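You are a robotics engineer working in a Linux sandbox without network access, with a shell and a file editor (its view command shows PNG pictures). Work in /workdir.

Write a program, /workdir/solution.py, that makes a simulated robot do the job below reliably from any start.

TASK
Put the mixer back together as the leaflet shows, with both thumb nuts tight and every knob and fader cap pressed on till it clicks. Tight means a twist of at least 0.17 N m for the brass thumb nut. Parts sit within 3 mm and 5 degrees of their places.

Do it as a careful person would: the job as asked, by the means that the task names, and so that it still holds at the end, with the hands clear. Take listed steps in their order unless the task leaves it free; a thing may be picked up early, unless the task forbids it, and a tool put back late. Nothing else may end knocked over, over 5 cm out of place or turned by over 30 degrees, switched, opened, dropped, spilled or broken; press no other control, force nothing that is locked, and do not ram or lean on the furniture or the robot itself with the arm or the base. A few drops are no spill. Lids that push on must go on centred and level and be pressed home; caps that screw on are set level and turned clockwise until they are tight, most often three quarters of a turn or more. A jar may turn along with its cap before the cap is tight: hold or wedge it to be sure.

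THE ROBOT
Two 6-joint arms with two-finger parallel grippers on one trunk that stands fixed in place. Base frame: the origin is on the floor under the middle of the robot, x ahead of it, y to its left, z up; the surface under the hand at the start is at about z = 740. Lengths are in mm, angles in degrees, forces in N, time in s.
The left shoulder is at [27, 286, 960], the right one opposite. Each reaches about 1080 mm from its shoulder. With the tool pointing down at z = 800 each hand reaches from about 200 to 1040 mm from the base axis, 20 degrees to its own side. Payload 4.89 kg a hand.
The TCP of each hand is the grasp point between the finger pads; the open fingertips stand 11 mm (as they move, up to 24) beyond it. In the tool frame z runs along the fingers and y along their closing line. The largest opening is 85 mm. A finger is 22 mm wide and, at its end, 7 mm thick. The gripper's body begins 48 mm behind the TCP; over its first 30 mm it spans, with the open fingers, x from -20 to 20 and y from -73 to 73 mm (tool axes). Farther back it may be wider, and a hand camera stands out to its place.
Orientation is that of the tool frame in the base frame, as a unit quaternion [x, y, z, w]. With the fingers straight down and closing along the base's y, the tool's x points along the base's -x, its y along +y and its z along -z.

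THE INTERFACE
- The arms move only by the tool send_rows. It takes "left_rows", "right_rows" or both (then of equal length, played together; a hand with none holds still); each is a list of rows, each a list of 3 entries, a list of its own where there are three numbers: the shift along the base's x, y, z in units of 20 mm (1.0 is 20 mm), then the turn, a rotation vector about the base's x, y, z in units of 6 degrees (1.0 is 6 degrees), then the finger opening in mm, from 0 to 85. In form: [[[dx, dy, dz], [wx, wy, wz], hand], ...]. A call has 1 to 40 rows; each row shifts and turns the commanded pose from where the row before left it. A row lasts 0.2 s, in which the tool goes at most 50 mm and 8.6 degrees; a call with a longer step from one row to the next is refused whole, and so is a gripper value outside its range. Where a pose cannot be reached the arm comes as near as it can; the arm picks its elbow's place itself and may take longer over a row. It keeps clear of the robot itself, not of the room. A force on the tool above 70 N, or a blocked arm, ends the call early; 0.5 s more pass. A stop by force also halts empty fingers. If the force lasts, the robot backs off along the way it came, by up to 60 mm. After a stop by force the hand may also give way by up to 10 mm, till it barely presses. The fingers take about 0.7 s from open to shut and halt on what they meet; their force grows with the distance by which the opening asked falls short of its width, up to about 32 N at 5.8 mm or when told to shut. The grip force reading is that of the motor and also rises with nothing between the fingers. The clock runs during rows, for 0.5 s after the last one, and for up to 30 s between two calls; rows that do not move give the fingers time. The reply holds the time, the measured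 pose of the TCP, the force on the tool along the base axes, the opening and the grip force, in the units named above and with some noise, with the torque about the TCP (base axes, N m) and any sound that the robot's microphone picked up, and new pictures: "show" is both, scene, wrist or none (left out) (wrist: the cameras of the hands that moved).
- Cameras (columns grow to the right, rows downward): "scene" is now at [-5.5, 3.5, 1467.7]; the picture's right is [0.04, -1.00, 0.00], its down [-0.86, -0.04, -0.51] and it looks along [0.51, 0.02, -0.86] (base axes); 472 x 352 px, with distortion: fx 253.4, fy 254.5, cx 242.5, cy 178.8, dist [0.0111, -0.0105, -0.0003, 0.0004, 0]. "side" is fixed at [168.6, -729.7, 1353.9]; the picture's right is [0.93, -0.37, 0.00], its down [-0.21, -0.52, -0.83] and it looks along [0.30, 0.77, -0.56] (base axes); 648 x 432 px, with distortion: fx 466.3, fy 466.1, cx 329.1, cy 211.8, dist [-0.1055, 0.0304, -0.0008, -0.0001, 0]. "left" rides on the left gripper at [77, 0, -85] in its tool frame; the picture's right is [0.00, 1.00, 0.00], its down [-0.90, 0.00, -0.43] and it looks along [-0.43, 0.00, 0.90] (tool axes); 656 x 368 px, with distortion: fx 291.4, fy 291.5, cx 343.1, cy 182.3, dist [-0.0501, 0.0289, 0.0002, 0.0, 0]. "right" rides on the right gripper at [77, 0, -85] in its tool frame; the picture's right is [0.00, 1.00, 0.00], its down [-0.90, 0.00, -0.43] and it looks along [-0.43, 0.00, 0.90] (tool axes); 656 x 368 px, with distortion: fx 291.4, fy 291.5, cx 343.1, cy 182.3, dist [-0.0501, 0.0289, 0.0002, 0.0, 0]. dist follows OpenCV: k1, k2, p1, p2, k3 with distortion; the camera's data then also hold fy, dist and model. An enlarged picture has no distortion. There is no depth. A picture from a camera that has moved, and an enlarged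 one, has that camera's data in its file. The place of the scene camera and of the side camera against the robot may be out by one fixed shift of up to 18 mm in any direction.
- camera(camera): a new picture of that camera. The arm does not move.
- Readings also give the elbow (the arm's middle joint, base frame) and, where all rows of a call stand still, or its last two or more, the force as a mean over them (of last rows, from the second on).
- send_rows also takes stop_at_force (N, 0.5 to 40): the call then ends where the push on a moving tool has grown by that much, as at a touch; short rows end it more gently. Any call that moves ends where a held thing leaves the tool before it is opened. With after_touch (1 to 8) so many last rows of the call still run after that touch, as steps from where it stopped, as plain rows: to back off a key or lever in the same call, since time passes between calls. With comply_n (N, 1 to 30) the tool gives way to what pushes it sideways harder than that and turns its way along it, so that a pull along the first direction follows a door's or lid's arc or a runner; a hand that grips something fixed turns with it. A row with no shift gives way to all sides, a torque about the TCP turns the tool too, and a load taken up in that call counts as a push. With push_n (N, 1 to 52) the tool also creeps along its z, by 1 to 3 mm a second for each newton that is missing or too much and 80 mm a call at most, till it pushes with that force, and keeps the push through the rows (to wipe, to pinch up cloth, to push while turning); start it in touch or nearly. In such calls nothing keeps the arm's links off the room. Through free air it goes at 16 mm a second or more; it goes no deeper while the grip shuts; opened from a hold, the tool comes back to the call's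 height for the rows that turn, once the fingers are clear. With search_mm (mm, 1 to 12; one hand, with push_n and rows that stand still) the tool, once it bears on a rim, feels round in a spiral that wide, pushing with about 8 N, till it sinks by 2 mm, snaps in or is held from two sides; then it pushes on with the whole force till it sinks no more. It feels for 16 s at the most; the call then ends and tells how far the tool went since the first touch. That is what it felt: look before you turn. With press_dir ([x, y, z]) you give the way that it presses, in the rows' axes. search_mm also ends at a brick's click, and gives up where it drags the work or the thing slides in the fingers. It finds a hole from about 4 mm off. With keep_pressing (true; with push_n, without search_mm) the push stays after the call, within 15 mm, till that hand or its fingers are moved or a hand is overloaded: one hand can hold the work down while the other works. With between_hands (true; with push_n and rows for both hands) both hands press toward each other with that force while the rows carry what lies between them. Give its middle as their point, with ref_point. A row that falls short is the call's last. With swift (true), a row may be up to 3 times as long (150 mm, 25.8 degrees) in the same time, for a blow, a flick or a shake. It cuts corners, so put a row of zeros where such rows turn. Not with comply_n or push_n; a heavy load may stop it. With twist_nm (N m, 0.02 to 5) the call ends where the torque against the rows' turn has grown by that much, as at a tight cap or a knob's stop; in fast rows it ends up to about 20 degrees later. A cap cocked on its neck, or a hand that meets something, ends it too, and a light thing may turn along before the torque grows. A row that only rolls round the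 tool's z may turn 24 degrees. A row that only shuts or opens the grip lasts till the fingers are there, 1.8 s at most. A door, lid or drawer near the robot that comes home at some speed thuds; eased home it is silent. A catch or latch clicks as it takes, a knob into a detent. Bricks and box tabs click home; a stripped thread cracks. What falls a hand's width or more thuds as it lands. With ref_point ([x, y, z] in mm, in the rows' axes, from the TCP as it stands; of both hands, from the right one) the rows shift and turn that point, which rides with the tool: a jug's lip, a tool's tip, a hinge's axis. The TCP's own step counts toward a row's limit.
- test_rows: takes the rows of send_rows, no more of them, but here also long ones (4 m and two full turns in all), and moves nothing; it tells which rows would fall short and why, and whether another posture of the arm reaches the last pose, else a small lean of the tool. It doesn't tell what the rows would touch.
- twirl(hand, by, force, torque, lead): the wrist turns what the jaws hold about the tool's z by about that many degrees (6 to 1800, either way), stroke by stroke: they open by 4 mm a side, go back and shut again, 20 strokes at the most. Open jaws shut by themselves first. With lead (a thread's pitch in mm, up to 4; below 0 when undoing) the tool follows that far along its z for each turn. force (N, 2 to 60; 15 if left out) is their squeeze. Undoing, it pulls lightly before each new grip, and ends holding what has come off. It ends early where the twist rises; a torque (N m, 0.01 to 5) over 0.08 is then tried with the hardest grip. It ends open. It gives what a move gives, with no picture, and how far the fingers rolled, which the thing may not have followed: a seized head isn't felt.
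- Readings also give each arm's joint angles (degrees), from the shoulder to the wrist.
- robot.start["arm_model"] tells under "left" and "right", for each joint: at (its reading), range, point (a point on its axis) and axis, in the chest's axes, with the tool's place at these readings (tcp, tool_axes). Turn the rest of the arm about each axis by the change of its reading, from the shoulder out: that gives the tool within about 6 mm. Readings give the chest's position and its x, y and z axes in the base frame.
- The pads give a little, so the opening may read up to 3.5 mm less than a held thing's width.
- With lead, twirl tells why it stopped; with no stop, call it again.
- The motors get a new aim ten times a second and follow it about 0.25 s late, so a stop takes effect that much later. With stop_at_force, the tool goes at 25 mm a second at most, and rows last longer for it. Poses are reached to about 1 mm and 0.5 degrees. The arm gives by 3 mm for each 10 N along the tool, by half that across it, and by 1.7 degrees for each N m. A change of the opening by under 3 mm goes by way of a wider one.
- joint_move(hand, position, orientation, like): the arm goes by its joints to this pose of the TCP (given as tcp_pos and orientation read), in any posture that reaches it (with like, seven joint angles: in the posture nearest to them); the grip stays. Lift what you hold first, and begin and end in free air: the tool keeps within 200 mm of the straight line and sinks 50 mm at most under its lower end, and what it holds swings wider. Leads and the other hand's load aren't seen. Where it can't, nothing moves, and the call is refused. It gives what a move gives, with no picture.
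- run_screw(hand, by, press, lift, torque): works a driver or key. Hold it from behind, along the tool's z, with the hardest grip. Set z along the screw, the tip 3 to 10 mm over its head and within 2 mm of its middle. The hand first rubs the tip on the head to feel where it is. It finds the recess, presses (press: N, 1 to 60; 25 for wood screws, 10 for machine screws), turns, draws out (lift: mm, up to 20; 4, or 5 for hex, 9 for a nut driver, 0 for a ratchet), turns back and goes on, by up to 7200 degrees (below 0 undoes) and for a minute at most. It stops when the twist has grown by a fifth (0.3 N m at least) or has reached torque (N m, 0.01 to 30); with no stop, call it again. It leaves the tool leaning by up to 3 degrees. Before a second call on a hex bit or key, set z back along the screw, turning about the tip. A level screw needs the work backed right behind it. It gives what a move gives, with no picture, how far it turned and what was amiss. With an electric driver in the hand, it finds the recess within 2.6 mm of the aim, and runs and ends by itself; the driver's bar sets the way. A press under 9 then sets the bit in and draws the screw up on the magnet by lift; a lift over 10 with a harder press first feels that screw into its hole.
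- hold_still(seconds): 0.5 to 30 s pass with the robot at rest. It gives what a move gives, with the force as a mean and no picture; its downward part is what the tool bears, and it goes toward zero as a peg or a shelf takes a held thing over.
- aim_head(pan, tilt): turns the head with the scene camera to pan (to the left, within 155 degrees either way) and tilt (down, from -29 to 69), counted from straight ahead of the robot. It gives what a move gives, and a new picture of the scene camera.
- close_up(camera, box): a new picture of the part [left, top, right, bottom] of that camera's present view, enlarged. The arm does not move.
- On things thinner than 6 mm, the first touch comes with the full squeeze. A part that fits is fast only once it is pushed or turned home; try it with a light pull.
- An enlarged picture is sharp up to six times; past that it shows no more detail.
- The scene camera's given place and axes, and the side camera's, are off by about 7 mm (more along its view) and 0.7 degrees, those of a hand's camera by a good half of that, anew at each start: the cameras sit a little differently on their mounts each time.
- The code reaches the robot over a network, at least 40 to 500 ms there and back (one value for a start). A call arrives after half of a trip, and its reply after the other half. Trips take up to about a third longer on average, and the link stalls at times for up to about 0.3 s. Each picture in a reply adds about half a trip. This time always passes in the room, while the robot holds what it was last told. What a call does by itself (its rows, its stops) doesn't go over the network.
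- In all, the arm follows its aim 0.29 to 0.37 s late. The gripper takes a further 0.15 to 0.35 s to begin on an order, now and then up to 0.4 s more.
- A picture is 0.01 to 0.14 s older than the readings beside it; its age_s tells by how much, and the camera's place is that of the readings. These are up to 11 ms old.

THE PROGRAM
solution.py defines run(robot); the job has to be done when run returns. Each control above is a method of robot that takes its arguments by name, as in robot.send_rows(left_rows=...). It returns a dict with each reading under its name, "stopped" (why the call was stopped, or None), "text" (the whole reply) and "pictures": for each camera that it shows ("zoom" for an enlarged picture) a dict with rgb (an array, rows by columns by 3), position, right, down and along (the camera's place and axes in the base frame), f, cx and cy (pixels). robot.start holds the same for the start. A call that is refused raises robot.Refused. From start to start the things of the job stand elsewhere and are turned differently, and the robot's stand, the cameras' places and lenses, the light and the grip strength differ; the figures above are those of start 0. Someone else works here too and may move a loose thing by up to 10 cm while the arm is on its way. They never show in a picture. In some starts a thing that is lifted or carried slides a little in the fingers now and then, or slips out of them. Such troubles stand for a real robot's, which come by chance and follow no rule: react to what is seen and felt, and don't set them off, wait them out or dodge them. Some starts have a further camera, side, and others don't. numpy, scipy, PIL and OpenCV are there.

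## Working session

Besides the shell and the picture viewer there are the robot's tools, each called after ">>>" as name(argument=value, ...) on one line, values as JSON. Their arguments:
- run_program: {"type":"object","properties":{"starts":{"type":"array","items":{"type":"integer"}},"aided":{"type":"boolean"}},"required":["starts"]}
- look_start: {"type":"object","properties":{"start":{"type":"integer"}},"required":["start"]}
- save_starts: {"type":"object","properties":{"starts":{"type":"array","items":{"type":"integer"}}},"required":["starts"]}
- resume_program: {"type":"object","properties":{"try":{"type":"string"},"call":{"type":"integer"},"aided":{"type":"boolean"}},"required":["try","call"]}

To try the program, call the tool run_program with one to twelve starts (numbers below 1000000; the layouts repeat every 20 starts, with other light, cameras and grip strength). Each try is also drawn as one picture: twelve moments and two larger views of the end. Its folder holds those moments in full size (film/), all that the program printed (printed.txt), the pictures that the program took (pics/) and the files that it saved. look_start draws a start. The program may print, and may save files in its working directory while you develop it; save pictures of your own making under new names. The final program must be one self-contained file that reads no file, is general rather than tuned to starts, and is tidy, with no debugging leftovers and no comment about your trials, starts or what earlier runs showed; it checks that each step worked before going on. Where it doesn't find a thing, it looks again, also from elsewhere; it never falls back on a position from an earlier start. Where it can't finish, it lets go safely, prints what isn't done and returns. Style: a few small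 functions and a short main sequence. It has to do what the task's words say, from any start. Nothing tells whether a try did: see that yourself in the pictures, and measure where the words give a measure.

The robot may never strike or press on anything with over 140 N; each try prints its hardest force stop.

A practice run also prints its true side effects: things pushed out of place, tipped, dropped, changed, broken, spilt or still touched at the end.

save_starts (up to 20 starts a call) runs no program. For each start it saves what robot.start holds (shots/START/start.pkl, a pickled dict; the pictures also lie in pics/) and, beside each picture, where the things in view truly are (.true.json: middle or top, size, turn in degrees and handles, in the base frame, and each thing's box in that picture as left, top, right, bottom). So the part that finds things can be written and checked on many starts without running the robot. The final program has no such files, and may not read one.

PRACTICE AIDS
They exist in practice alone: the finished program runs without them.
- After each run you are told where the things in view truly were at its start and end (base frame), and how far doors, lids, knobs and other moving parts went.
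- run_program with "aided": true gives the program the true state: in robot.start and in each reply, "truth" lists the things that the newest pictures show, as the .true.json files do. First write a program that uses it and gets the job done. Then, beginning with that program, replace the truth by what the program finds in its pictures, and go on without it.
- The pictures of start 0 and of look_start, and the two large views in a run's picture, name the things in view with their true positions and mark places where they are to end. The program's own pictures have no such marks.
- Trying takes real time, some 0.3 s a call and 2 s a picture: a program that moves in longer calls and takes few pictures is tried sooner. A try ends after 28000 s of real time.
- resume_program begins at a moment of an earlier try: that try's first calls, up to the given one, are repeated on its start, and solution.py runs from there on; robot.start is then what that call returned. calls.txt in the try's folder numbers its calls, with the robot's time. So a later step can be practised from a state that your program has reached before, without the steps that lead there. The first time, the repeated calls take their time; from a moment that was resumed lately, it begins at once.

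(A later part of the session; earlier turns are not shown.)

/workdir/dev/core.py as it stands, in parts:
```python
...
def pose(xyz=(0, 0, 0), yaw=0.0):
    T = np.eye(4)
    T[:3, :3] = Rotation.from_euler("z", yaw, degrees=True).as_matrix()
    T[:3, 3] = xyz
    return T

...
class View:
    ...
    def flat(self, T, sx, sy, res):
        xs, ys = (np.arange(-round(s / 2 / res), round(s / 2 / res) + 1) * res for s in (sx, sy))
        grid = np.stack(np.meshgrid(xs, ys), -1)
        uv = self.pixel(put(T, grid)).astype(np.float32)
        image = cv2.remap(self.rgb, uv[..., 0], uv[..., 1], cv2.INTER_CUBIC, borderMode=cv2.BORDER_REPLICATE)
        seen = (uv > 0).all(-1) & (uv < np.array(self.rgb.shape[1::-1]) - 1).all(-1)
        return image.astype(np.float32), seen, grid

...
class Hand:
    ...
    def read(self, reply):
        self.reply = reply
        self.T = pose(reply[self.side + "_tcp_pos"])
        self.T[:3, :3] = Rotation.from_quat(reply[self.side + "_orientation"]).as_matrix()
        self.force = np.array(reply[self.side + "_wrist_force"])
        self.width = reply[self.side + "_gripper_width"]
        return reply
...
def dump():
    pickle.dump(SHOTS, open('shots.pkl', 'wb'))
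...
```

```bash
cd /workdir; cat dev/ctx1.py; echo ------; sed -n '/^def run/,$p' solution.py; echo -----; cat dev/mont.py dev/sheet.py; cat dev/t2.py
```

```text
FIXR = np.array([[0.999997280025255, 0.0023021786761651215, 0.0003740527163430955, 0.523315204966803], [-0.002299995491137784, 0.9999809052816139, -0.0057357730869215945, -1.9729795406385753], [-0.00038725034840384804, 0.005734897166202619, 0.9999834803593811, -5.251729483379567], [0.0, 0.0, 0.0, 1.0]])
MR = pose([472.21, 159.65, 773.58 + 14.8], -90.08)
ZT = 741.4
def hands(robot):
    lens = robot.camera(camera='right')['pictures']['right']
    L, R = Hand(robot, 'left', lens), Hand(robot, 'right', lens); R.fix = FIXR
    return L, R
def pick(R, xy, colour, kind, yaw, h, lift=2.0):
    T = pose([xy[0], xy[1], ZT])
    R.move(tool([R.T[0,3], R.T[1,3], max(R.T[2,3], 850)], yaw_of(R.T @ DOWN)))
    R.move(tool([xy[0], xy[1], 850], yaw), opening=40)
    R.move(tool([xy[0], xy[1], 800], yaw), rest=1)
    v = R.look(box(T, 50, 50, 0, 20), colour)
    T = fit_outline(v, outline(v, colour, T[:3, 3]), BODY[kind], T, (0, 1, 5) if kind == 'cap' else (0, 1))
    if kind == 'knob': T = pointer(v, T)
    print('part', show(T))
    if kind == 'cap': yaw = wrap(yaw_of(T) - 90, 180)
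    R.settle(tool([T[0, 3], T[1, 3], ZT + 24 + lift], yaw), 0.6, 2); R.log('low')
    R.move(opening=0); R.log('shut')
    G = inv(R.T) @ T; print('G0', show(G))
    R.move(pose([0, 0, 20]) @ R.T, rest=1); R.log('up')
    v = R.look(box(R.T @ G, 40, 40, 0, 20), 'held ' + colour)
    T = fit_outline(v, outline(v, colour, (R.T @ G)[:3, 3]), BODY[kind], R.T @ G, (0, 1))
    if kind == 'knob': T = pointer(v, T)
    G = inv(R.T) @ T; print('G', show(G))
    R.move(pose([0, 0, 65]) @ R.T)
    return G
------
def run(robot):
    L, R = hands(robot)
    R.move(pose([0, 0, 50]) @ R.T)
    R.move(tool([450, -50, 900]))
    for xy, name in [((429, -4), 'red')]:
        for yaw, lean in ((-80, 0), (-30, 30), (80, -20), (40, 0)):
            R.move(viewpoint([*xy, 750], yaw, 190, lean), opening=85, rest=1); R.look(box(pose([*xy, ZT]), 40, 40, 0, 20), 'shape ' + name)
        R.move(tool([*xy, 860]))
    G = pick(R, (429, -4), 'red', 'knob', -60, 18, 3)
    put_on(robot, R, G, MR @ pose([57, 76.5, 0]), 13)
    G = pick(R, (523, -61), 'red', 'knob', 30, 18, 3)
    put_on(robot, R, G, MR @ pose([19, 76.5, 0]), 13, (1.5, 0))
    for i in range(4):
        for yaw in (-70, 70):
            c = put(MR, [COLUMNS[i], -65])
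            R.move(viewpoint(c + [0, 0, 8], yaw, 170, 0), opening=85, rest=1); R.look(box(MR @ pose([COLUMNS[i], -65, 0]), 30, 55, 0, 14), 'lever')
    dump()
-----
import sys, cv2, numpy as np
# usage: mont.py out cols scale files...
out, cols, sc = sys.argv[1], int(sys.argv[2]), float(sys.argv[3])
ims=[]
for f in sys.argv[4:]:
    im=cv2.imread(f)
    im=cv2.resize(im,None,fx=sc,fy=sc,interpolation=cv2.INTER_CUBIC if sc>1 else cv2.INTER_AREA)
    cv2.putText(im,f.split('/')[-1][:-4],(4,14),0,0.45,(0,255,255),1)
    ims.append(im)
H=max(i.shape[0] for i in ims); W=max(i.shape[1] for i in ims)
rows=(len(ims)+cols-1)//cols
M=np.zeros((H*rows,W*cols,3),np.uint8)
for k,i in enumerate(ims):
    M[k//cols*H:k//cols*H+i.shape[0],k%cols*W:k%cols*W+i.shape[1]]=i
cv2.imwrite(out,M)
import sys, pickle, cv2, numpy as np, glob
# usage: sheet.py out cols scale tag index runs...
out, cols, sc, tag, idx = sys.argv[1], int(sys.argv[2]), float(sys.argv[3]), sys.argv[4], sys.argv[5]
ims=[]
for d in sys.argv[6:]:
    S=[s for s in pickle.load(open(d+'/shots.pkl','rb')) if tag in s['tag']]
    for s in (S if idx=='all' else S[int(idx):int(idx)+1]):
        im=cv2.resize(s['pic']['rgb'][...,::-1],None,fx=sc,fy=sc,interpolation=cv2.INTER_CUBIC if sc>1 else cv2.INTER_AREA)
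        cv2.putText(im,d.split('start')[-1],(4,16),0,0.6,(0,255,255),1); ims.append(im)
H=max(i.shape[0] for i in ims); W=max(i.shape[1] for i in ims)
M=np.zeros((H*((len(ims)+cols-1)//cols),W*cols,3),np.uint8)
for k,i in enumerate(ims): M[k//cols*H:k//cols*H+i.shape[0],k%cols*W:k%cols*W+i.shape[1]]=i
cv2.imwrite(out,M)
exec(open('dev/core.py').read()); exec(open('dev/ctx1.py').read())
S=pickle.load(open('runs/009_start1/shots.pkl','rb'))+pickle.load(open('runs/010_start1/shots.pkl','rb'))
def multi(tag,colour,xy,model,x0):
    vs=[View(s['pic'],FIXR) for s in S if s['tag']==tag][-4:]
    ex=[(outline(v,colour,np.r_[xy,750])@RAYS.T).max(0)+0.5 for v in vs]
    def res(x): return np.concatenate([(v.pixel(put(pose([x[0],x[1],ZT],x[2]),model(*x[3:])))@RAYS.T).max(0)-e for v,e in zip(vs,ex)])
    r=least_squares(res,np.r_[xy,x0],loss='soft_l1'); print(tag,r.x,np.sqrt(np.mean(r.fun**2))); return vs,r.x
ring=lambda r,z:np.array([(r*np.cos(a),r*np.sin(a),z) for a in np.radians(np.arange(0,360,10))])
vk,xk=multi('shape red','red',(429,-4),lambda r0,z0,r1,z1,r2,z2:np.vstack([ring(r0,z0),ring(r0,z0+3),ring(r1,z1),ring(r2,z2)]),[0,8.5,0,8.2,17,7.3,18])
multi('shape brass','brass',(384,-29),lambda r0,z0,z1,r2,z2:np.vstack([ring(r0,z0),ring(r0,z1),ring(r2,z2)]),[0,12,5,13,11,14])
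def capm(a,b,z0,h): 
    e=0.8; return np.vstack([box(np.eye(4),a-2*e,b,z0+e,h-e),box(np.eye(4),a,b-2*e,z0+e,h-e),box(np.eye(4),a-2*e,b-2*e,z0,h)])
vc,xc=multi('shape orange','orange',(329,-76),capm,[10,14,24,0,18])
def bar(v,T,z,sign,size=16):
    im,_,grid=v.flat(T@pose([0,0,z]),size,size,0.1); g=np.log(im.min(-1)+5) if sign>0 else -np.log(im.max(-1)+5)
    ok=np.linalg.norm(grid,axis=-1)<(7.6 if sign>0 else 6.3)
    m=(g>(np.median(g[ok])+np.percentile(g[ok],98))/2)&ok
    n,l,st,ce=cv2.connectedComponentsWithStats(m.astype(np.uint8)); p=grid[l==1+st[1:,4].argmax()]
    w,e=np.linalg.eigh(np.cov(p.T)); return p.mean(0),np.sqrt(12*w),np.degrees(np.arctan2(e[1,1],e[0,1]))%180
for z in (17,18,19):
    print('knob',z,[tuple(np.round(np.hstack(bar(v,pose([xk[0],xk[1],ZT]),z,1)),1).tolist()) for v in vk])
for z in (16,17,18):
    print('cap',z,[tuple(np.round(np.hstack(bar(v,pose([xc[0],xc[1],ZT],xc[2]),z,-1)),1).tolist()) for v in vc])
lv=[View(s['pic'],FIXR) for s in S if s['tag']=='lever']
rows=[]
for z in (7,9,11):
    rows.append(np.hstack([v.flat(MR@pose([COLUMNS[k//2],-66,z]),12,40,0.1)[0][::-1] for k,v in enumerate(lv)]))
im=np.hstack([np.vstack(rows)]).clip(0,255).astype(np.uint8)[...,::-1].copy()
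for k in range(3):
    for y in range(0,401,50): cv2.putText(im,str(-46-y/10),(0,k*401+y+4),0,0.35,(0,255,255),1); cv2.line(im,(40,k*401+y),(970,k*401+y),(0,120,255),1) if y%100==0 else 0
cv2.imwrite('pics/a.png',im)
```

```bash
cd /workdir; python3 dev/mont.py pics/a.png 4 0.8 $(for i in 0 1 2 3 4 5 6 7 8 9 10 11 12 13 14 15 16 17 18 19; do ls shots/$i/pics/*scene.png; done); python3 - <<'E'
import json,glob
for s in range(20):
    seen={}
    for f in glob.glob(f'shots/{s}/pics/*.true.json'):
        d=json.load(open(f))
        if s==0 and 'scene' in f: print(str(d)[:900])
        for t in (d if isinstance(d,list) else d.get('things',[])):
            p=t.get('middle') or t.get('top') or t.get('position')
            seen[(t['name'],tuple(round(v) for v in p))]=t
    print(s,[(n[:6],p[:2],t.get('turn')) for (n,p),t in seen.items() if n in('mixer','faceplate') or 'plate' in n or n=='mixer'], len(seen), 'side' if glob.glob(f'shots/{s}/pics/*side.png') else '')
E
```

```text
Traceback (most recent call last):
  File "<stdin>", line 9, in <module>
TypeError: 'NoneType' object is not iterable
```

View /workdir/pics/a.png

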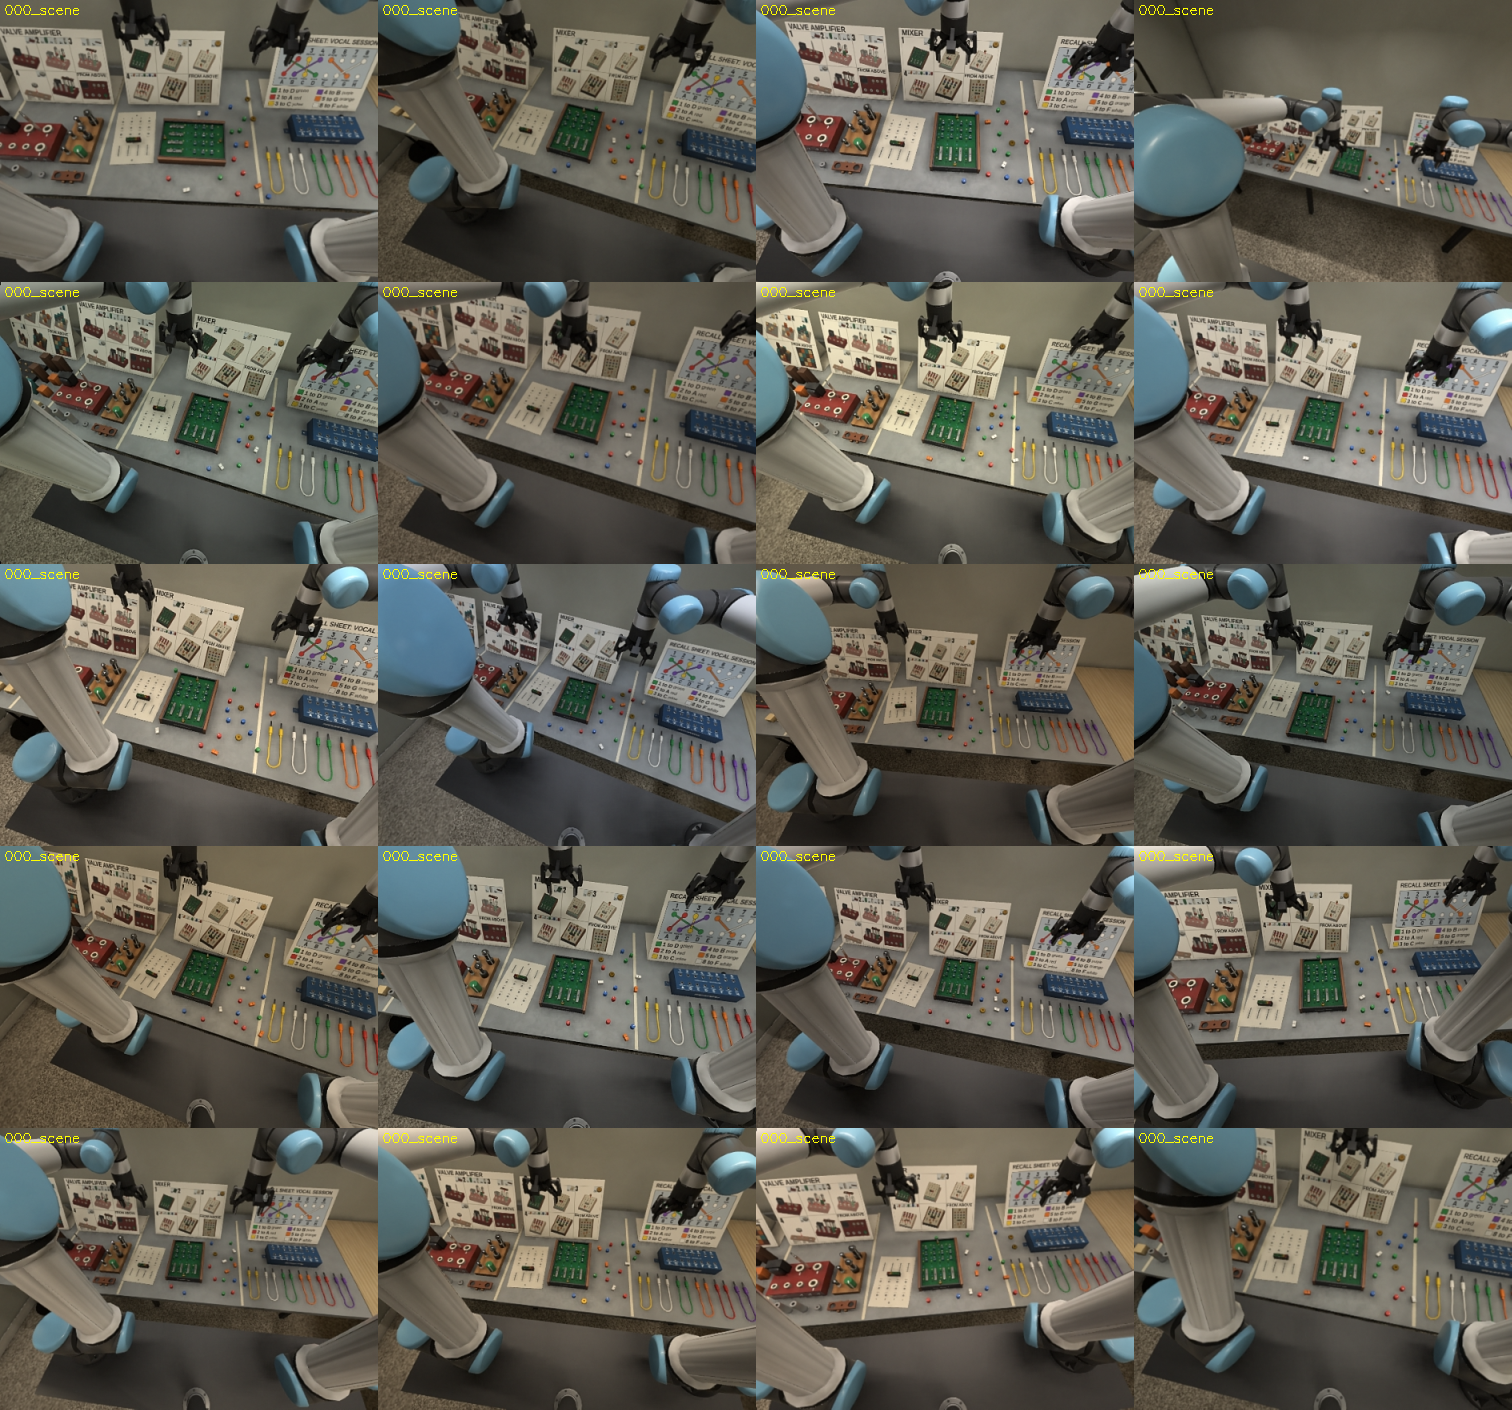

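```bash
cd /workdir; ls shots/0 shots/0/pics; head -c 1500 shots/0/pics/000_scene.true.json; echo; python3 -c "
import pickle
s=pickle.load(open('shots/1/start.pkl','rb'))
print(s.keys()); print(s['arm_model']); print(s['text'][:1500])
"
```

```text
shots/0:
pics
start.pkl

shots/0/pics:
000_left.json
000_left.png
000_left.true.json
000_right.json
000_right.png
000_right.true.json
000_scene.json
000_scene.png
000_scene.true.json
000_side.json
000_side.png
000_side.true.json
{"time_s": 0.0, "things": [{"name": "open mixer", "centre": [424.0, 18.0, 770.0], "size": [192.0, 260.0, 60.0], "yaw": 179.0, "tilt": 0, "foot_top_z": [740.0, 800.0], "box": [196, 148, 282, 209]}, {"name": "mixer faceplate", "centre": [450.0, 265.0, 751.0], "size": [170.0, 256.0, 23.0], "yaw": -85.0, "tilt": 0, "foot_top_z": [740.0, 763.0], "box": [137, 139, 195, 206]}, {"name": "brass thumb nut", "centre": [677.0, -229.0, 747.0], "size": [24.0, 24.0, 14.0], "yaw": -30.0, "tilt": 0, "foot_top_z": [740.0, 754.0], "box": [306, 121, 313, 127]}, {"name": "brass thumb nut", "centre": [561.0, -244.0, 747.0], "size": [24.0, 24.0, 14.0], "yaw": -92.0, "tilt": 0, "foot_top_z": [740.0, 754.0], "box": [312, 145, 321, 152]}, {"name": "red mixer knob", "centre": [267.0, 102.0, 749.0], "size": [17.0, 17.0, 18.0], "yaw": -161.0, "tilt": 0, "foot_top_z": [740.0, 758.0], "box": [208, 220, 213, 227]}, {"name": "red mixer knob", "centre": [303.0, -179.0, 749.0], "size": [17.0, 17.0, 18.0], "yaw": -179.0, "tilt": 0, "foot_top_z": [740.0, 758.0], "box": [301, 213, 307, 220]}, {"name": "red mixer knob", "centre": [222.0, -153.0, 749.0], "size": [17.0, 17.0, 18.0], "yaw": 157.0, "tilt": 0, "foot_top_z": [740.0, 758.0], "box": [293, 238, 301, 246]}, {"name": "red mixer knob", "centre": [359.0, -147.0, 749.0], "size": [17.0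, 17.0, 18.0], "yaw": -145.0, "tilt": 0, "foot_top_z": [740.0, 758.0], "box": [289, 195, 296, 203]}, {"name": "blue mixer knob", "centre": [625.0, -146.0, 749.0], "size": [17.0, 17
dict_keys(['stopped', 'text', 'time_s', 'left_tcp_pos', 'left_orientation', 'left_wrist_force', 'left_wrist_torque', 'left_gripper_width', 'left_gripper_force', 'left_joint angles', 'left_elbow', 'right_tcp_pos', 'right_orientation', 'right_wrist_force', 'right_wrist_torque', 'right_gripper_width', 'right_gripper_force', 'right_joint angles', 'right_elbow', 'chest position', 'chest axes', 'head pan, tilt', 'pictures', 'arm_model'])
{'left': {'at': [-16.11, 7.98, 0.0, 101.65, 109.63, 90.0, -16.09], 'range': [[-170.0, 170.0], [-95.0, 112.0], [0.0, 0.0], [2.0, 164.0], [-66.0, 273.0], [-170.0, 170.0], [-175.0, 175.0]], 'point': [[60.0, 420.0, 0.0], [98.3, 287.4, 0.0], [98.3, 287.4, 0.0], [118.6, 429.6, 420.9], [473.3, 532.1, 289.2], [508.6, 410.1, 289.2], [604.7, 437.8, 189.2]], 'axis': [[0.0, 0.0, -1.0], [-0.2775, 0.9607, 0.0], [0.0, 0.0, 0.0], [-0.2775, 0.9607, 0.0], [0.2775, -0.9607, 0.0], [0.9607, 0.2775, 0.0], [0.0, 0.0, 1.0]], 'slides': [False, False, False, False, False, False, False], 'tcp': [604.7, 437.8, 47.2], 'tool_axes': [[-1.0, -0.0004, 0.0], [-0.0004, 1.0, 0.0], [0.0, 0.0, -1.0]]}, 'right': {'at': [19.4, 10.57, 0.0, 86.54, 97.18, 89.95, 19.39], 'range': [[-170.0, 170.0], [-95.0, 112.0], [0.0, 0.0], [2.0, 164.0], [-66.0, 273.0], [-170.0, 170.0], [-175.0, 175.0]], 'point': [[60.0, -420.0, 0.0], [14.2, -289.8, 0.0], [14.2, -289.8, 0.0], [131.2, -387.5, 417.8], [498.1, -258.3, 369.3], [456.0, -138.5, 369.3], [550.4, -105.2, 269.4]], 'axis': [[0.0, 0.0, 1.0], [-0.3321, 0.9432, 0.0], [0.0, 0.0, 0.0], [-0.3321, 0.9432, 0.0], [0.3321, -0.9432, 0.0], [-0.9432, -0.3321, -0.0012], [0.0008, 0.0013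, -1.0]], 'slides': [False, False, False, False, False, False, False], 'tcp': [550.5, -105.0, 127.3], 'tool_axes': [[-1.0, 0.0, -0.0008], [0.0, 1.0, 0.0013], [0.0008, 0.0013, -1.0]]}}
time_s: 0.0
left_tcp_pos: [604.3, 438.4, 1007.1]
left_orientation: [0.0, 1.0, 0.0, 0.0]
left_wrist_force: [-0.1, -0.5, -0.5]
left_wrist_torque: [0.0, 0.0, 0.01]
left_gripper_width: 85.2
left_gripper_force: 0.0
left_joint angles: [-16.1, 8.0, 0.0, 101.6, 109.6, 90.0, -16.1]
left_elbow: [118.0, 427.8, 1382.7]
right_tcp_pos: [550.6, -104.7, 1087.4]
right_orientation: [0.0, 1.0, 0.001, 0.0]
right_wrist_force: [0.3, 0.5, 0.0]
right_wrist_torque: [0.02, -0.01, -0.02]
right_gripper_width: 85.3
right_gripper_force: 0.1
right_joint angles: [19.4, 10.6, 0.0, 86.5, 97.2, 89.9, 19.4]
right_elbow: [130.7, -386.4, 1378.1]
chest position: [-0.0, -0.1, 960.0]
chest axes: [[1.0, 0.0004, 0.0], [-0.0004, 1.0, 0.0], [0.0, 0.0, 1.0]]
head pan, tilt: [17.5, 58.3]
```

```bash
cd /workdir; python3 - <<'E'
import json,glob,numpy as np,cv2
ALL={}
for s in range(20):
    seen={}
    for f in glob.glob(f'shots/{s}/pics/*.true.json'):
        for t in json.load(open(f))['things']:
            seen[(t['name'],tuple(t['centre']))]=t
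    ALL[s]=list(seen.values())
json.dump(ALL,open('dev/layouts.json','w'))
names={}
for s in ALL:
    for t in ALL[s]: names.setdefault(t['name'],[]).append(s)
print({k:len(v) for k,v in names.items()})
for s in ALL:
    m=[t for t in ALL[s] if t['name']=='open mixer'][0]; p=[t for t in ALL[s] if 'faceplate' in t['name']][0]
    P=np.array([t['centre'][:2] for t in ALL[s] if 'knob' in t['name'] and 'mixer' in t['name'] or 'thumb' in t['name']])
    dR=np.linalg.norm(P-[60,-420],axis=1); dL=np.linalg.norm(P-[60,420],axis=1)
    M=np.array(m['centre'][:2])
    print(s,m['centre'][:2],m['yaw'],p['centre'][:2],p['yaw'],len(P),'R',dR.min().round(),dR.max().round(),'L',dL.min().round(),dL.max().round(),'mixR',np.linalg.norm(M-[60,-420]).round(),'mixL',np.linalg.norm(M-[60,420]).round(),'plateR',np.linalg.norm(np.array(p['centre'][:2])-[60,-420]).round())
# top view plot
W=380
tiles=[]
for s in ALL:
    im=np.full((W,W,3),255,np.uint8)
    m=[t for t in ALL[s] if t['name']=='open mixer'][0]; M=np.array(m['centre'][:2])
    px=lambda p:(int(W/2-(p[1]-M[1]+30)*0.38),int(W/2-(p[0]-M[0])*0.38))
    for t in ALL[s]:
        c=np.array(t['centre'][:2]); a=np.radians(t['yaw']); R=np.array([[np.cos(a),-np.sin(a)],[np.sin(a),np.cos(a)]])
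        pts=np.array([px(c+R@(np.array(k)*t['size'][:2])/2) for k in((1,1),(1,-1),(-1,-1),(-1,1))])
        col={'red':(0,0,255),'blu':(255,0,0),'gre':(0,160,0),'bra':(0,160,200)}.get(t['name'][:3],(0,0,0))
        cv2.polylines(im,[pts],True,col,1)
    cv2.circle(im,px((60,-420)),int(925*.38),(200,150,150),1);cv2.circle(im,px((60,420)),int(925*.38),(150,200,150),1);cv2.circle(im,px((60,-420)),int(260*.38),(200,150,150),1)
    cv2.putText(im,str(s),(4,16),0,0.6,(0,0,0),1); cv2.rectangle(im,(0,0),(W-1,W-1),(128,128,128)); tiles.append(im)
cv2.imwrite('pics/a.png',np.vstack([np.hstack(tiles[i:i+5]) for i in range(0,20,5)]))
E
```

```text
{'open mixer': 20, 'mixer faceplate': 20, 'brass thumb nut': 40, 'red mixer knob': 80, 'blue mixer knob': 80, 'green mixer knob': 80}
0 [424.0, 18.0] 179.0 [450.0, 265.0] -85.0 14 R 222.0 649.0 L 379.0 895.0 mixR 570.0 mixL 542.0 plateR 788.0
1 [475.0, 160.0] -90.0 [440.0, 388.0] -89.0 14 R 369.0 788.0 L 311.0 788.0 mixR 713.0 mixL 490.0 plateR 893.0
2 [410.0, 14.0] -88.0 [404.0, 254.0] -94.0 14 R 274.0 634.0 L 486.0 896.0 mixR 558.0 mixL 536.0 plateR 757.0
3 [832.0, 117.0] -92.0 [792.0, 356.0] -91.0 14 R 716.0 1037.0 L 789.0 1142.0 mixR 940.0 mixL 829.0 plateR 1067.0
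4 [425.0, 110.0] -90.0 [410.0, 331.0] 95.0 14 R 370.0 627.0 L 312.0 806.0 mixR 644.0 mixL 479.0 plateR 829.0
5 [484.0, 136.0] -90.0 [460.0, 353.0] -94.0 14 R 397.0 737.0 L 368.0 834.0 mixR 699.0 mixL 510.0 plateR 870.0
6 [422.0, 117.0] -92.0 [452.0, 352.0] -94.0 14 R 372.0 604.0 L 445.0 769.0 mixR 648.0 mixL 472.0 plateR 866.0
7 [475.0, 160.0] -90.0 [402.0, 374.0] 95.0 14 R 468.0 689.0 L 437.0 802.0 mixR 713.0 mixL 490.0 plateR 865.0
8 [475.0, 160.0] -90.0 [470.0, 370.0] -91.0 14 R 390.0 911.0 L 422.0 845.0 mixR 713.0 mixL 490.0 plateR 890.0
9 [492.0, 197.0] -86.0 [479.0, 431.0] -94.0 14 R 454.0 732.0 L 278.0 783.0 mixR 753.0 mixL 486.0 plateR 949.0
10 [525.0, 101.0] -91.0 [546.0, 325.0] -79.0 14 R 417.0 788.0 L 390.0 918.0 mixR 698.0 mixL 564.0 plateR 890.0
11 [450.0, 174.0] 90.0 [553.0, 391.0] -92.0 14 R 441.0 881.0 L 503.0 817.0 mixR 711.0 mixL 461.0 plateR 949.0
12 [426.0, 167.0] -90.0 [389.0, 395.0] -98.0 14 R 383.0 674.0 L 298.0 806.0 mixR 692.0 mixL 445.0 plateR 879.0
13 [437.0, 111.0] -92.0 [410.0, 334.0] 82.0 14 R 329.0 673.0 L 392.0 833.0 mixR 651.0 mixL 487.0 plateR 831.0
14 [552.0, 99.0] -89.0 [500.0, 337.0] 82.0 14 R 382.0 724.0 L 370.0 798.0 mixR 715.0 mixL 587.0 plateR 876.0
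15 [476.0, -3.0] -89.0 [420.0, 235.0] -97.0 14 R 320.0 721.0 L 557.0 940.0 mixR 589.0 mixL 593.0 plateR 747.0
16 [525.0, 110.0] -90.0 [495.0, 344.0] -94.0 14 R 404.0 733.0 L 390.0 900.0 mixR 705.0 mixL 559.0 plateR 879.0
17 [475.0, 60.0] -90.0 [449.0, 273.0] -86.0 14 R 345.0 637.0 L 465.0 901.0 mixR 635.0 mixL 549.0 plateR 795.0
18 [475.0, 10.0] -90.0 [414.0, 222.0] 83.0 14 R 266.0 723.0 L 426.0 962.0 mixR 598.0 mixL 583.0 plateR 733.0
19 [409.0, 53.0] -86.0 [388.0, 294.0] -85.0 14 R 318.0 609.0 L 553.0 879.0 mixR 588.0 mixL 506.0 plateR 786.0
```

View /workdir/pics/a.png

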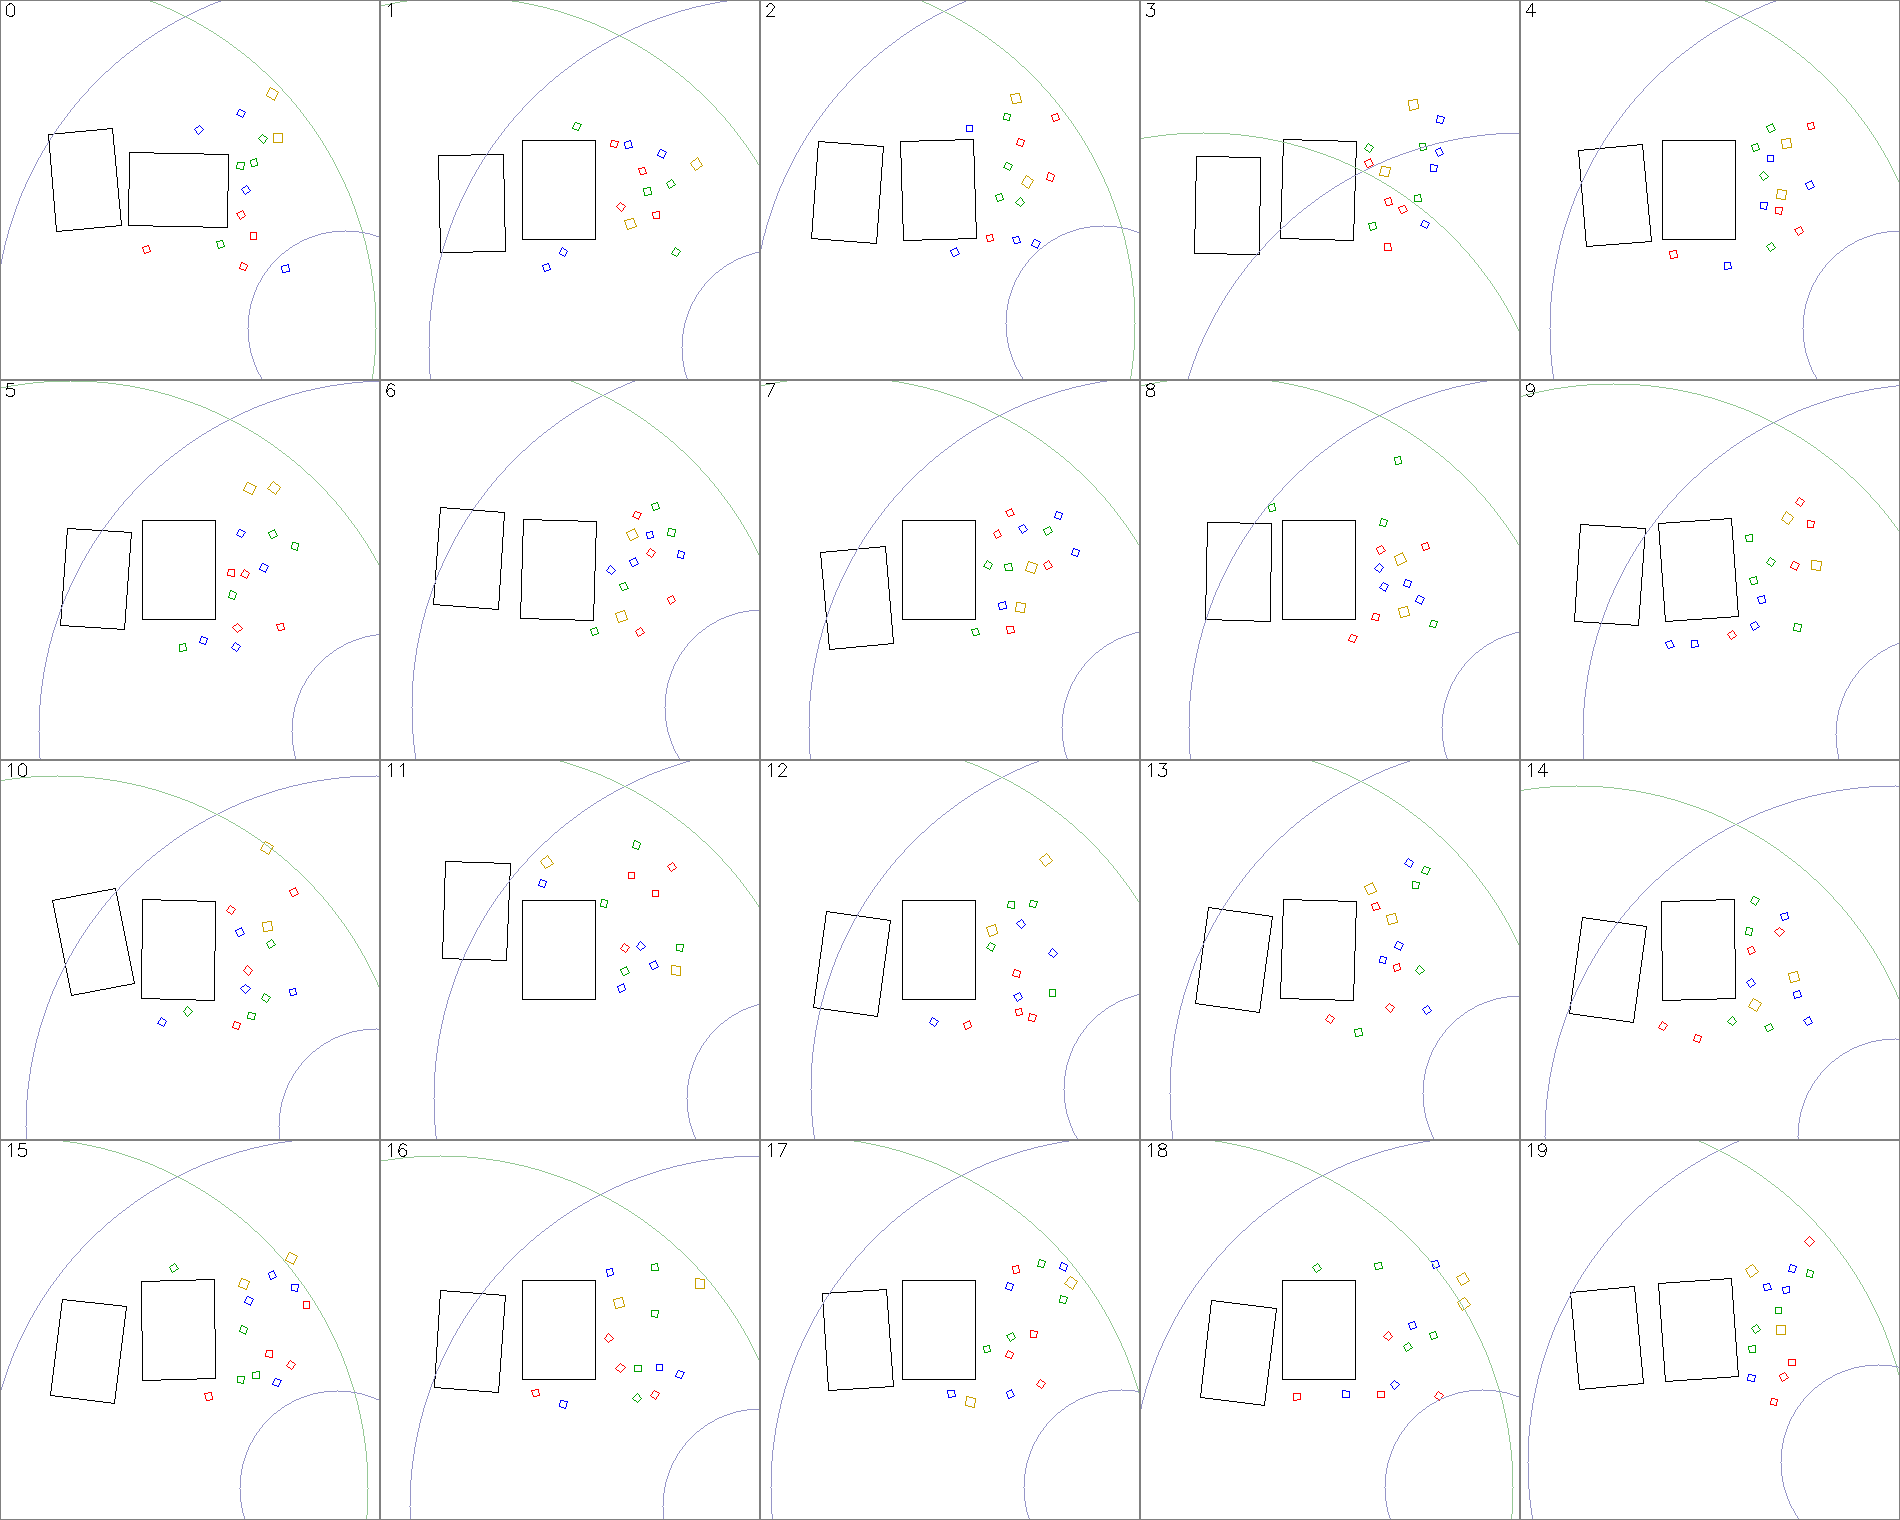

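```bash
cd /workdir; python3 dev/sheet.py pics/a.png 4 0.75 parts all runs/006_start1 runs/006_start8 runs/006_start11 runs/006_start10 runs/006_start2; grep -n -i "twirl\|roll" runs/009_start1/printed.txt | head; cat runs/009_start1/calls.txt | sed -n 95,112p | cut -c1-200
```

```text
14:twirl r t 241.0 [362.9 160.  817.8] [   0.12    0.5  -100.3 ] F [-0.2 -0.9  1.1] T [0.0, 0.01, 0.0] w 38.5 0.0  {'fingers rolled': 1000.0, 'strokes': 7}
16:fingers rolled: 1000.0
19:twirl r t 303.8 [362.8 160.9 816.3] [   0.88    0.16 -100.39] F [-0.2  0.8  0.7] T [0.02, -0.02, 0.0] w 38.5 0.1  {'fingers rolled': 900.0, 'strokes': 6}
21:fingers rolled: 900.0
24:twirl r t 339.3 [362.8 160.3 815.2] [-0.58 -1.27 30.28] F [0.9 0.1 0. ] T [0.02, 0.03, 0.0] w 38.5 0.1 the twist at the wrist rose to the torque asked for {'fingers rolled': 262.0, 'strokes': 4}
26:fingers rolled: 262.0
95 137.0 s send_rows
96 137.2 s close_up
97 140.7 s send_rows
98 140.8 s close_up
99 143.1 s send_rows
100 143.3 s close_up
101 145.2 s send_rows
102 148.1 s send_rows
103 148.3 s close_up
104 151.6 s send_rows
105 151.8 s close_up
106 155.3 s send_rows
107 155.5 s close_up
108 157.8 s send_rows
109 158.0 s close_up
110 159.9 s send_rows
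111 160.8 s send_rows
112 162.8 s send_rows
```

View /workdir/pics/a.png

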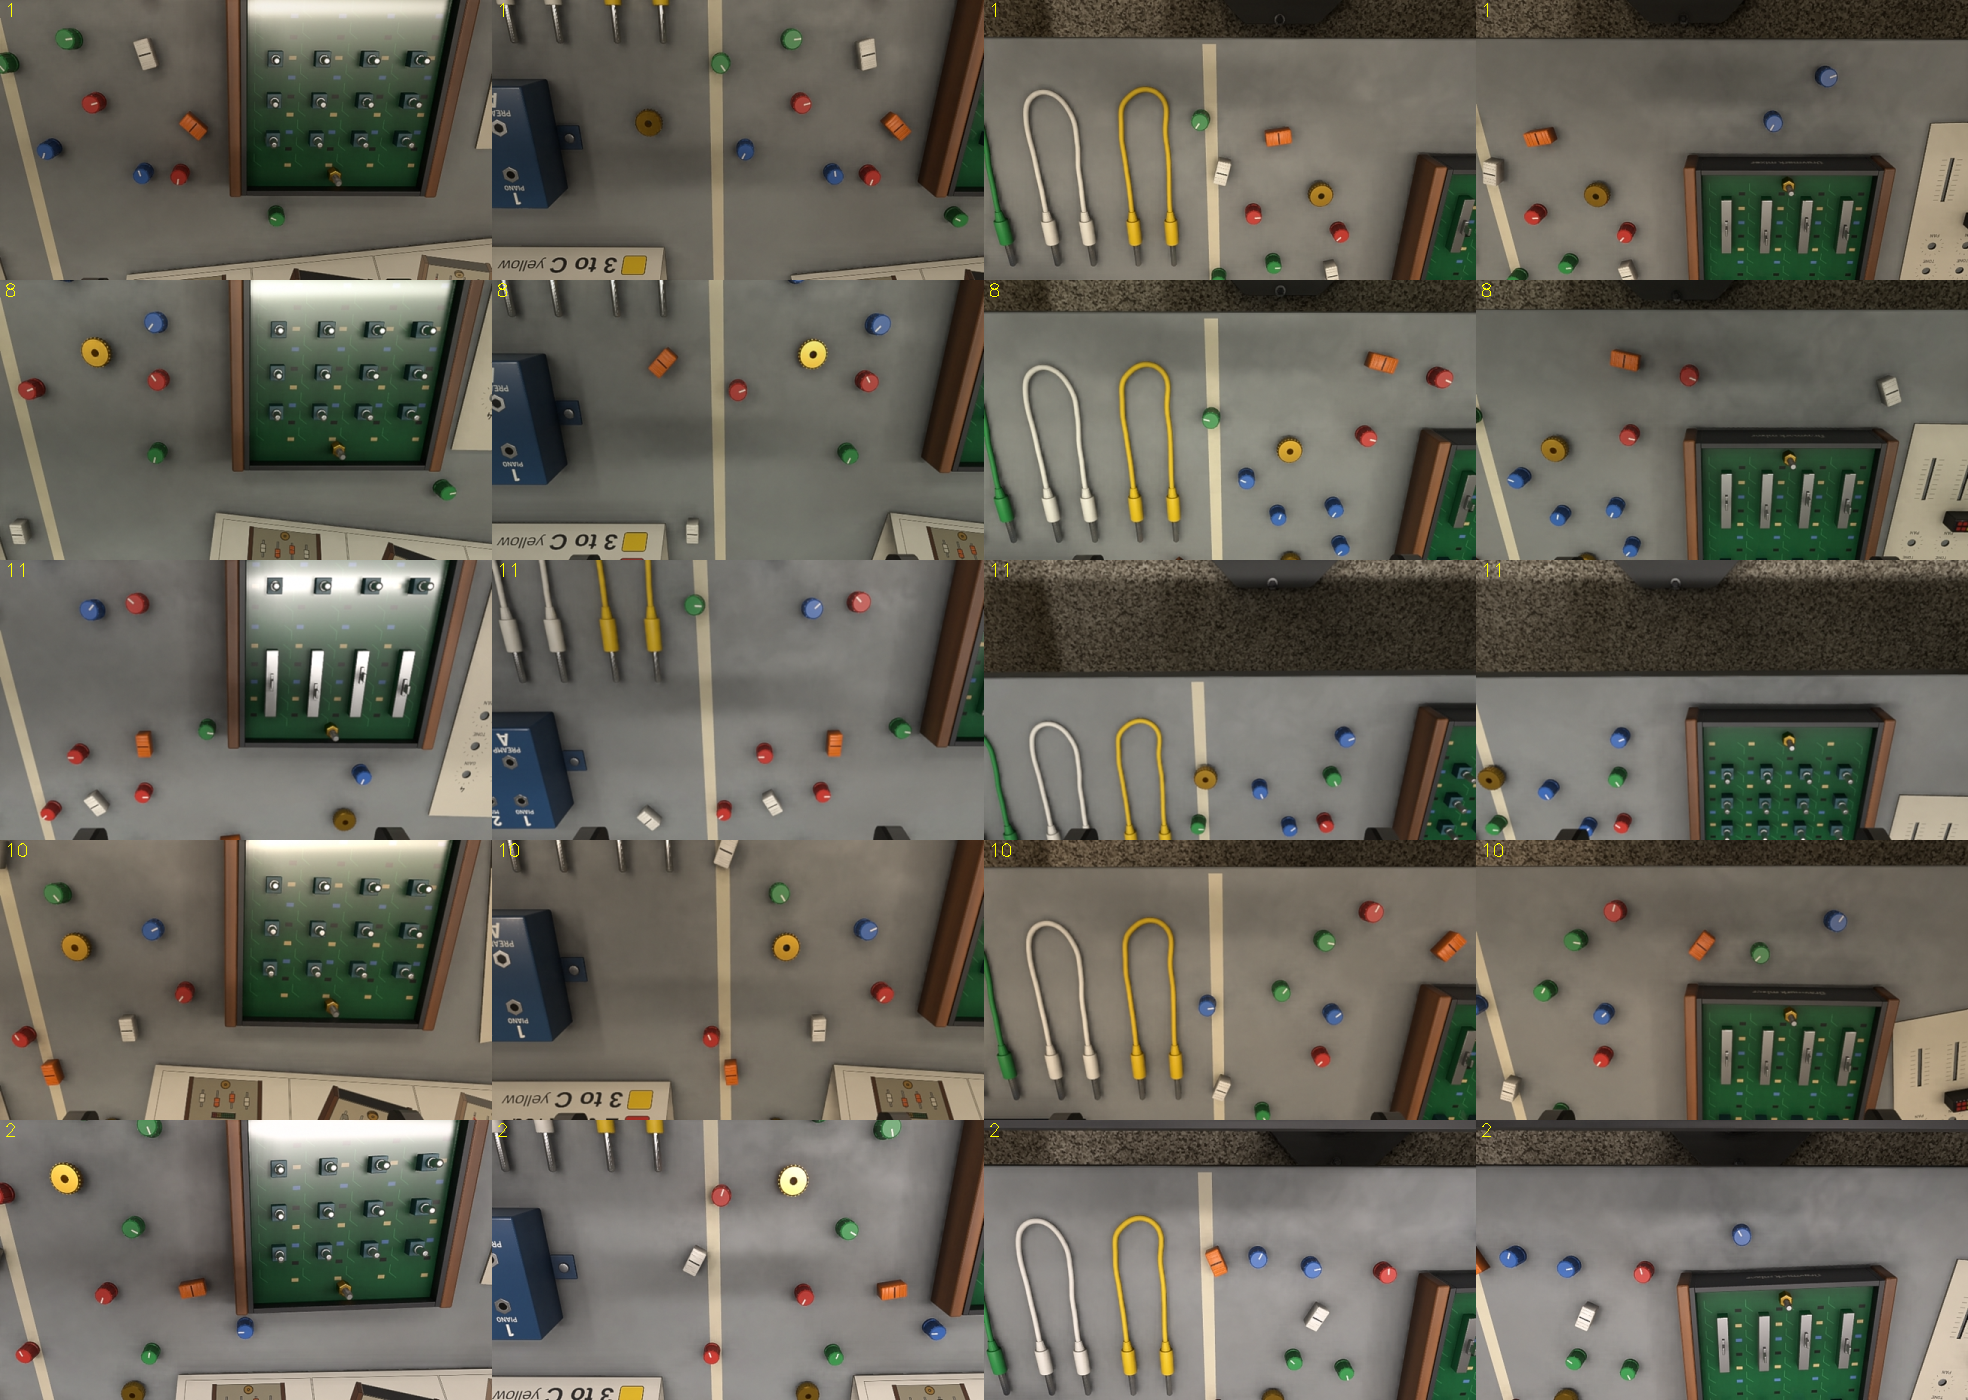

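```bash
cd /workdir; cat > dev/t3.py <<'E'
exec(open('dev/core.py').read())
L=json.load(open('dev/layouts.json'))
tiles=[]
for s in range(1,13):
    S=pickle.load(open(f'runs/006_start{s}/shots.pkl','rb'))
    if s==1: print([(x['tag'],x['pic']['rgb'].shape,round(x['pic']['f'])) for x in S])
    m=[t for t in L[str(s)] if t['name']=='open mixer'][0]
    v=View([x for x in S if x['tag']=='bench'][0]['pic'])
    im,seen,g=v.flat(pose([m['centre'][0]+60,m['centre'][1]-50,742],-90),900,640,1.5)
    im=(im*seen[...,None])[::-1].clip(0,255).astype(np.uint8)[...,::-1].copy()
    cv2.putText(im,str(s),(4,16),0,0.6,(0,255,255),1); tiles.append(im)
cv2.imwrite('pics/a.png',np.vstack([np.hstack(tiles[i:i+3]) for i in range(0,12,3)]))
E
python3 dev/t3.py; sed -n 10,30p runs/009_start1/printed.txt | cut -c1-400
```

```text
[('scene', (352, 472, 3), 240), ('leaflet', (351, 472, 3), 784), ('bench', (351, 472, 3), 644), ('plate', (373, 656, 3), 522), ('plate', (373, 656, 3), 653), ('plate', (373, 656, 3), 626), ('mixer', (373, 656, 3), 442), ('mixer', (373, 656, 3), 396), ('parts', (373, 656, 3), 513), ('parts', (373, 656, 3), 516), ('parts', (373, 656, 3), 514), ('parts', (373, 656, 3), 516), ('brass thumb nut', (373, 656, 3), 1055), ('red mixer knob', (373, 656, 3), 1074), ('blue mixer knob', (373, 656, 3), 1067), ('green mixer knob', (373, 656, 3), 1061)]
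settle 3 1.0
over r t 175.5 [361.  160.8 830.4] [0.11 0.46 0.  ] F [-0.3 -0.4 -0.1] T [-0.01, 0.0, 0.01] w 25.5 28.7  
touch r t 177.3 [361.2 160.2 820.8] [0.11 0.23 0.  ] F [ 1.  -0.7  0.4] T [0.0, -0.08, 0.02] w 25.5 29.1 stopped in row 6 (right hand): the force on the tool changed by as much as was asked; the commanded pose now l 
part [-0.38  0.2   6.12][-0.23  0.34  0.  ]
twirl r t 241.0 [362.9 160.  817.8] [   0.12    0.5  -100.3 ] F [-0.2 -0.9  1.1] T [0.0, 0.01, 0.0] w 38.5 0.0  {'fingers rolled': 1000.0, 'strokes': 7}
, tilt: [17.5, 58.3]
fingers rolled: 1000.0
strokes: 7
{'name': 'brass thumb nut', 'centre': [363.0, 160.0, 797.0], 'size': [24.0, 24.0, 14.0], 'yaw': 8.0, 'tilt': 0, 'foot_top_z': [790.0, 804.0]}
twirl r t 303.8 [362.8 160.9 816.3] [   0.88    0.16 -100.39] F [-0.2  0.8  0.7] T [0.02, -0.02, 0.0] w 38.5 0.1  {'fingers rolled': 900.0, 'strokes': 6}
, tilt: [17.5, 58.3]
fingers rolled: 900.0
strokes: 6
{'name': 'brass thumb nut', 'centre': [363.0, 160.0, 795.0], 'size': [24.0, 24.0, 14.0], 'yaw': -174.0, 'tilt': 0, 'foot_top_z': [788.0, 802.0]}
twirl r t 339.3 [362.8 160.3 815.2] [-0.58 -1.27 30.28] F [0.9 0.1 0. ] T [0.02, 0.03, 0.0] w 38.5 0.1 the twist at the wrist rose to the torque asked for {'fingers rolled': 262.0, 'strokes': 4}
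, tilt: [17.5, 58.3]
fingers rolled: 262.0
strokes: 4
stopped: the twist at the wrist rose to the torque asked for
{'name': 'brass thumb nut', 'centre': [363.0, 160.0, 794.0], 'size': [24.0, 24.0, 14.0], 'yaw': -87.0, 'tilt': 0, 'foot_top_z': [787.0, 801.0]}
```

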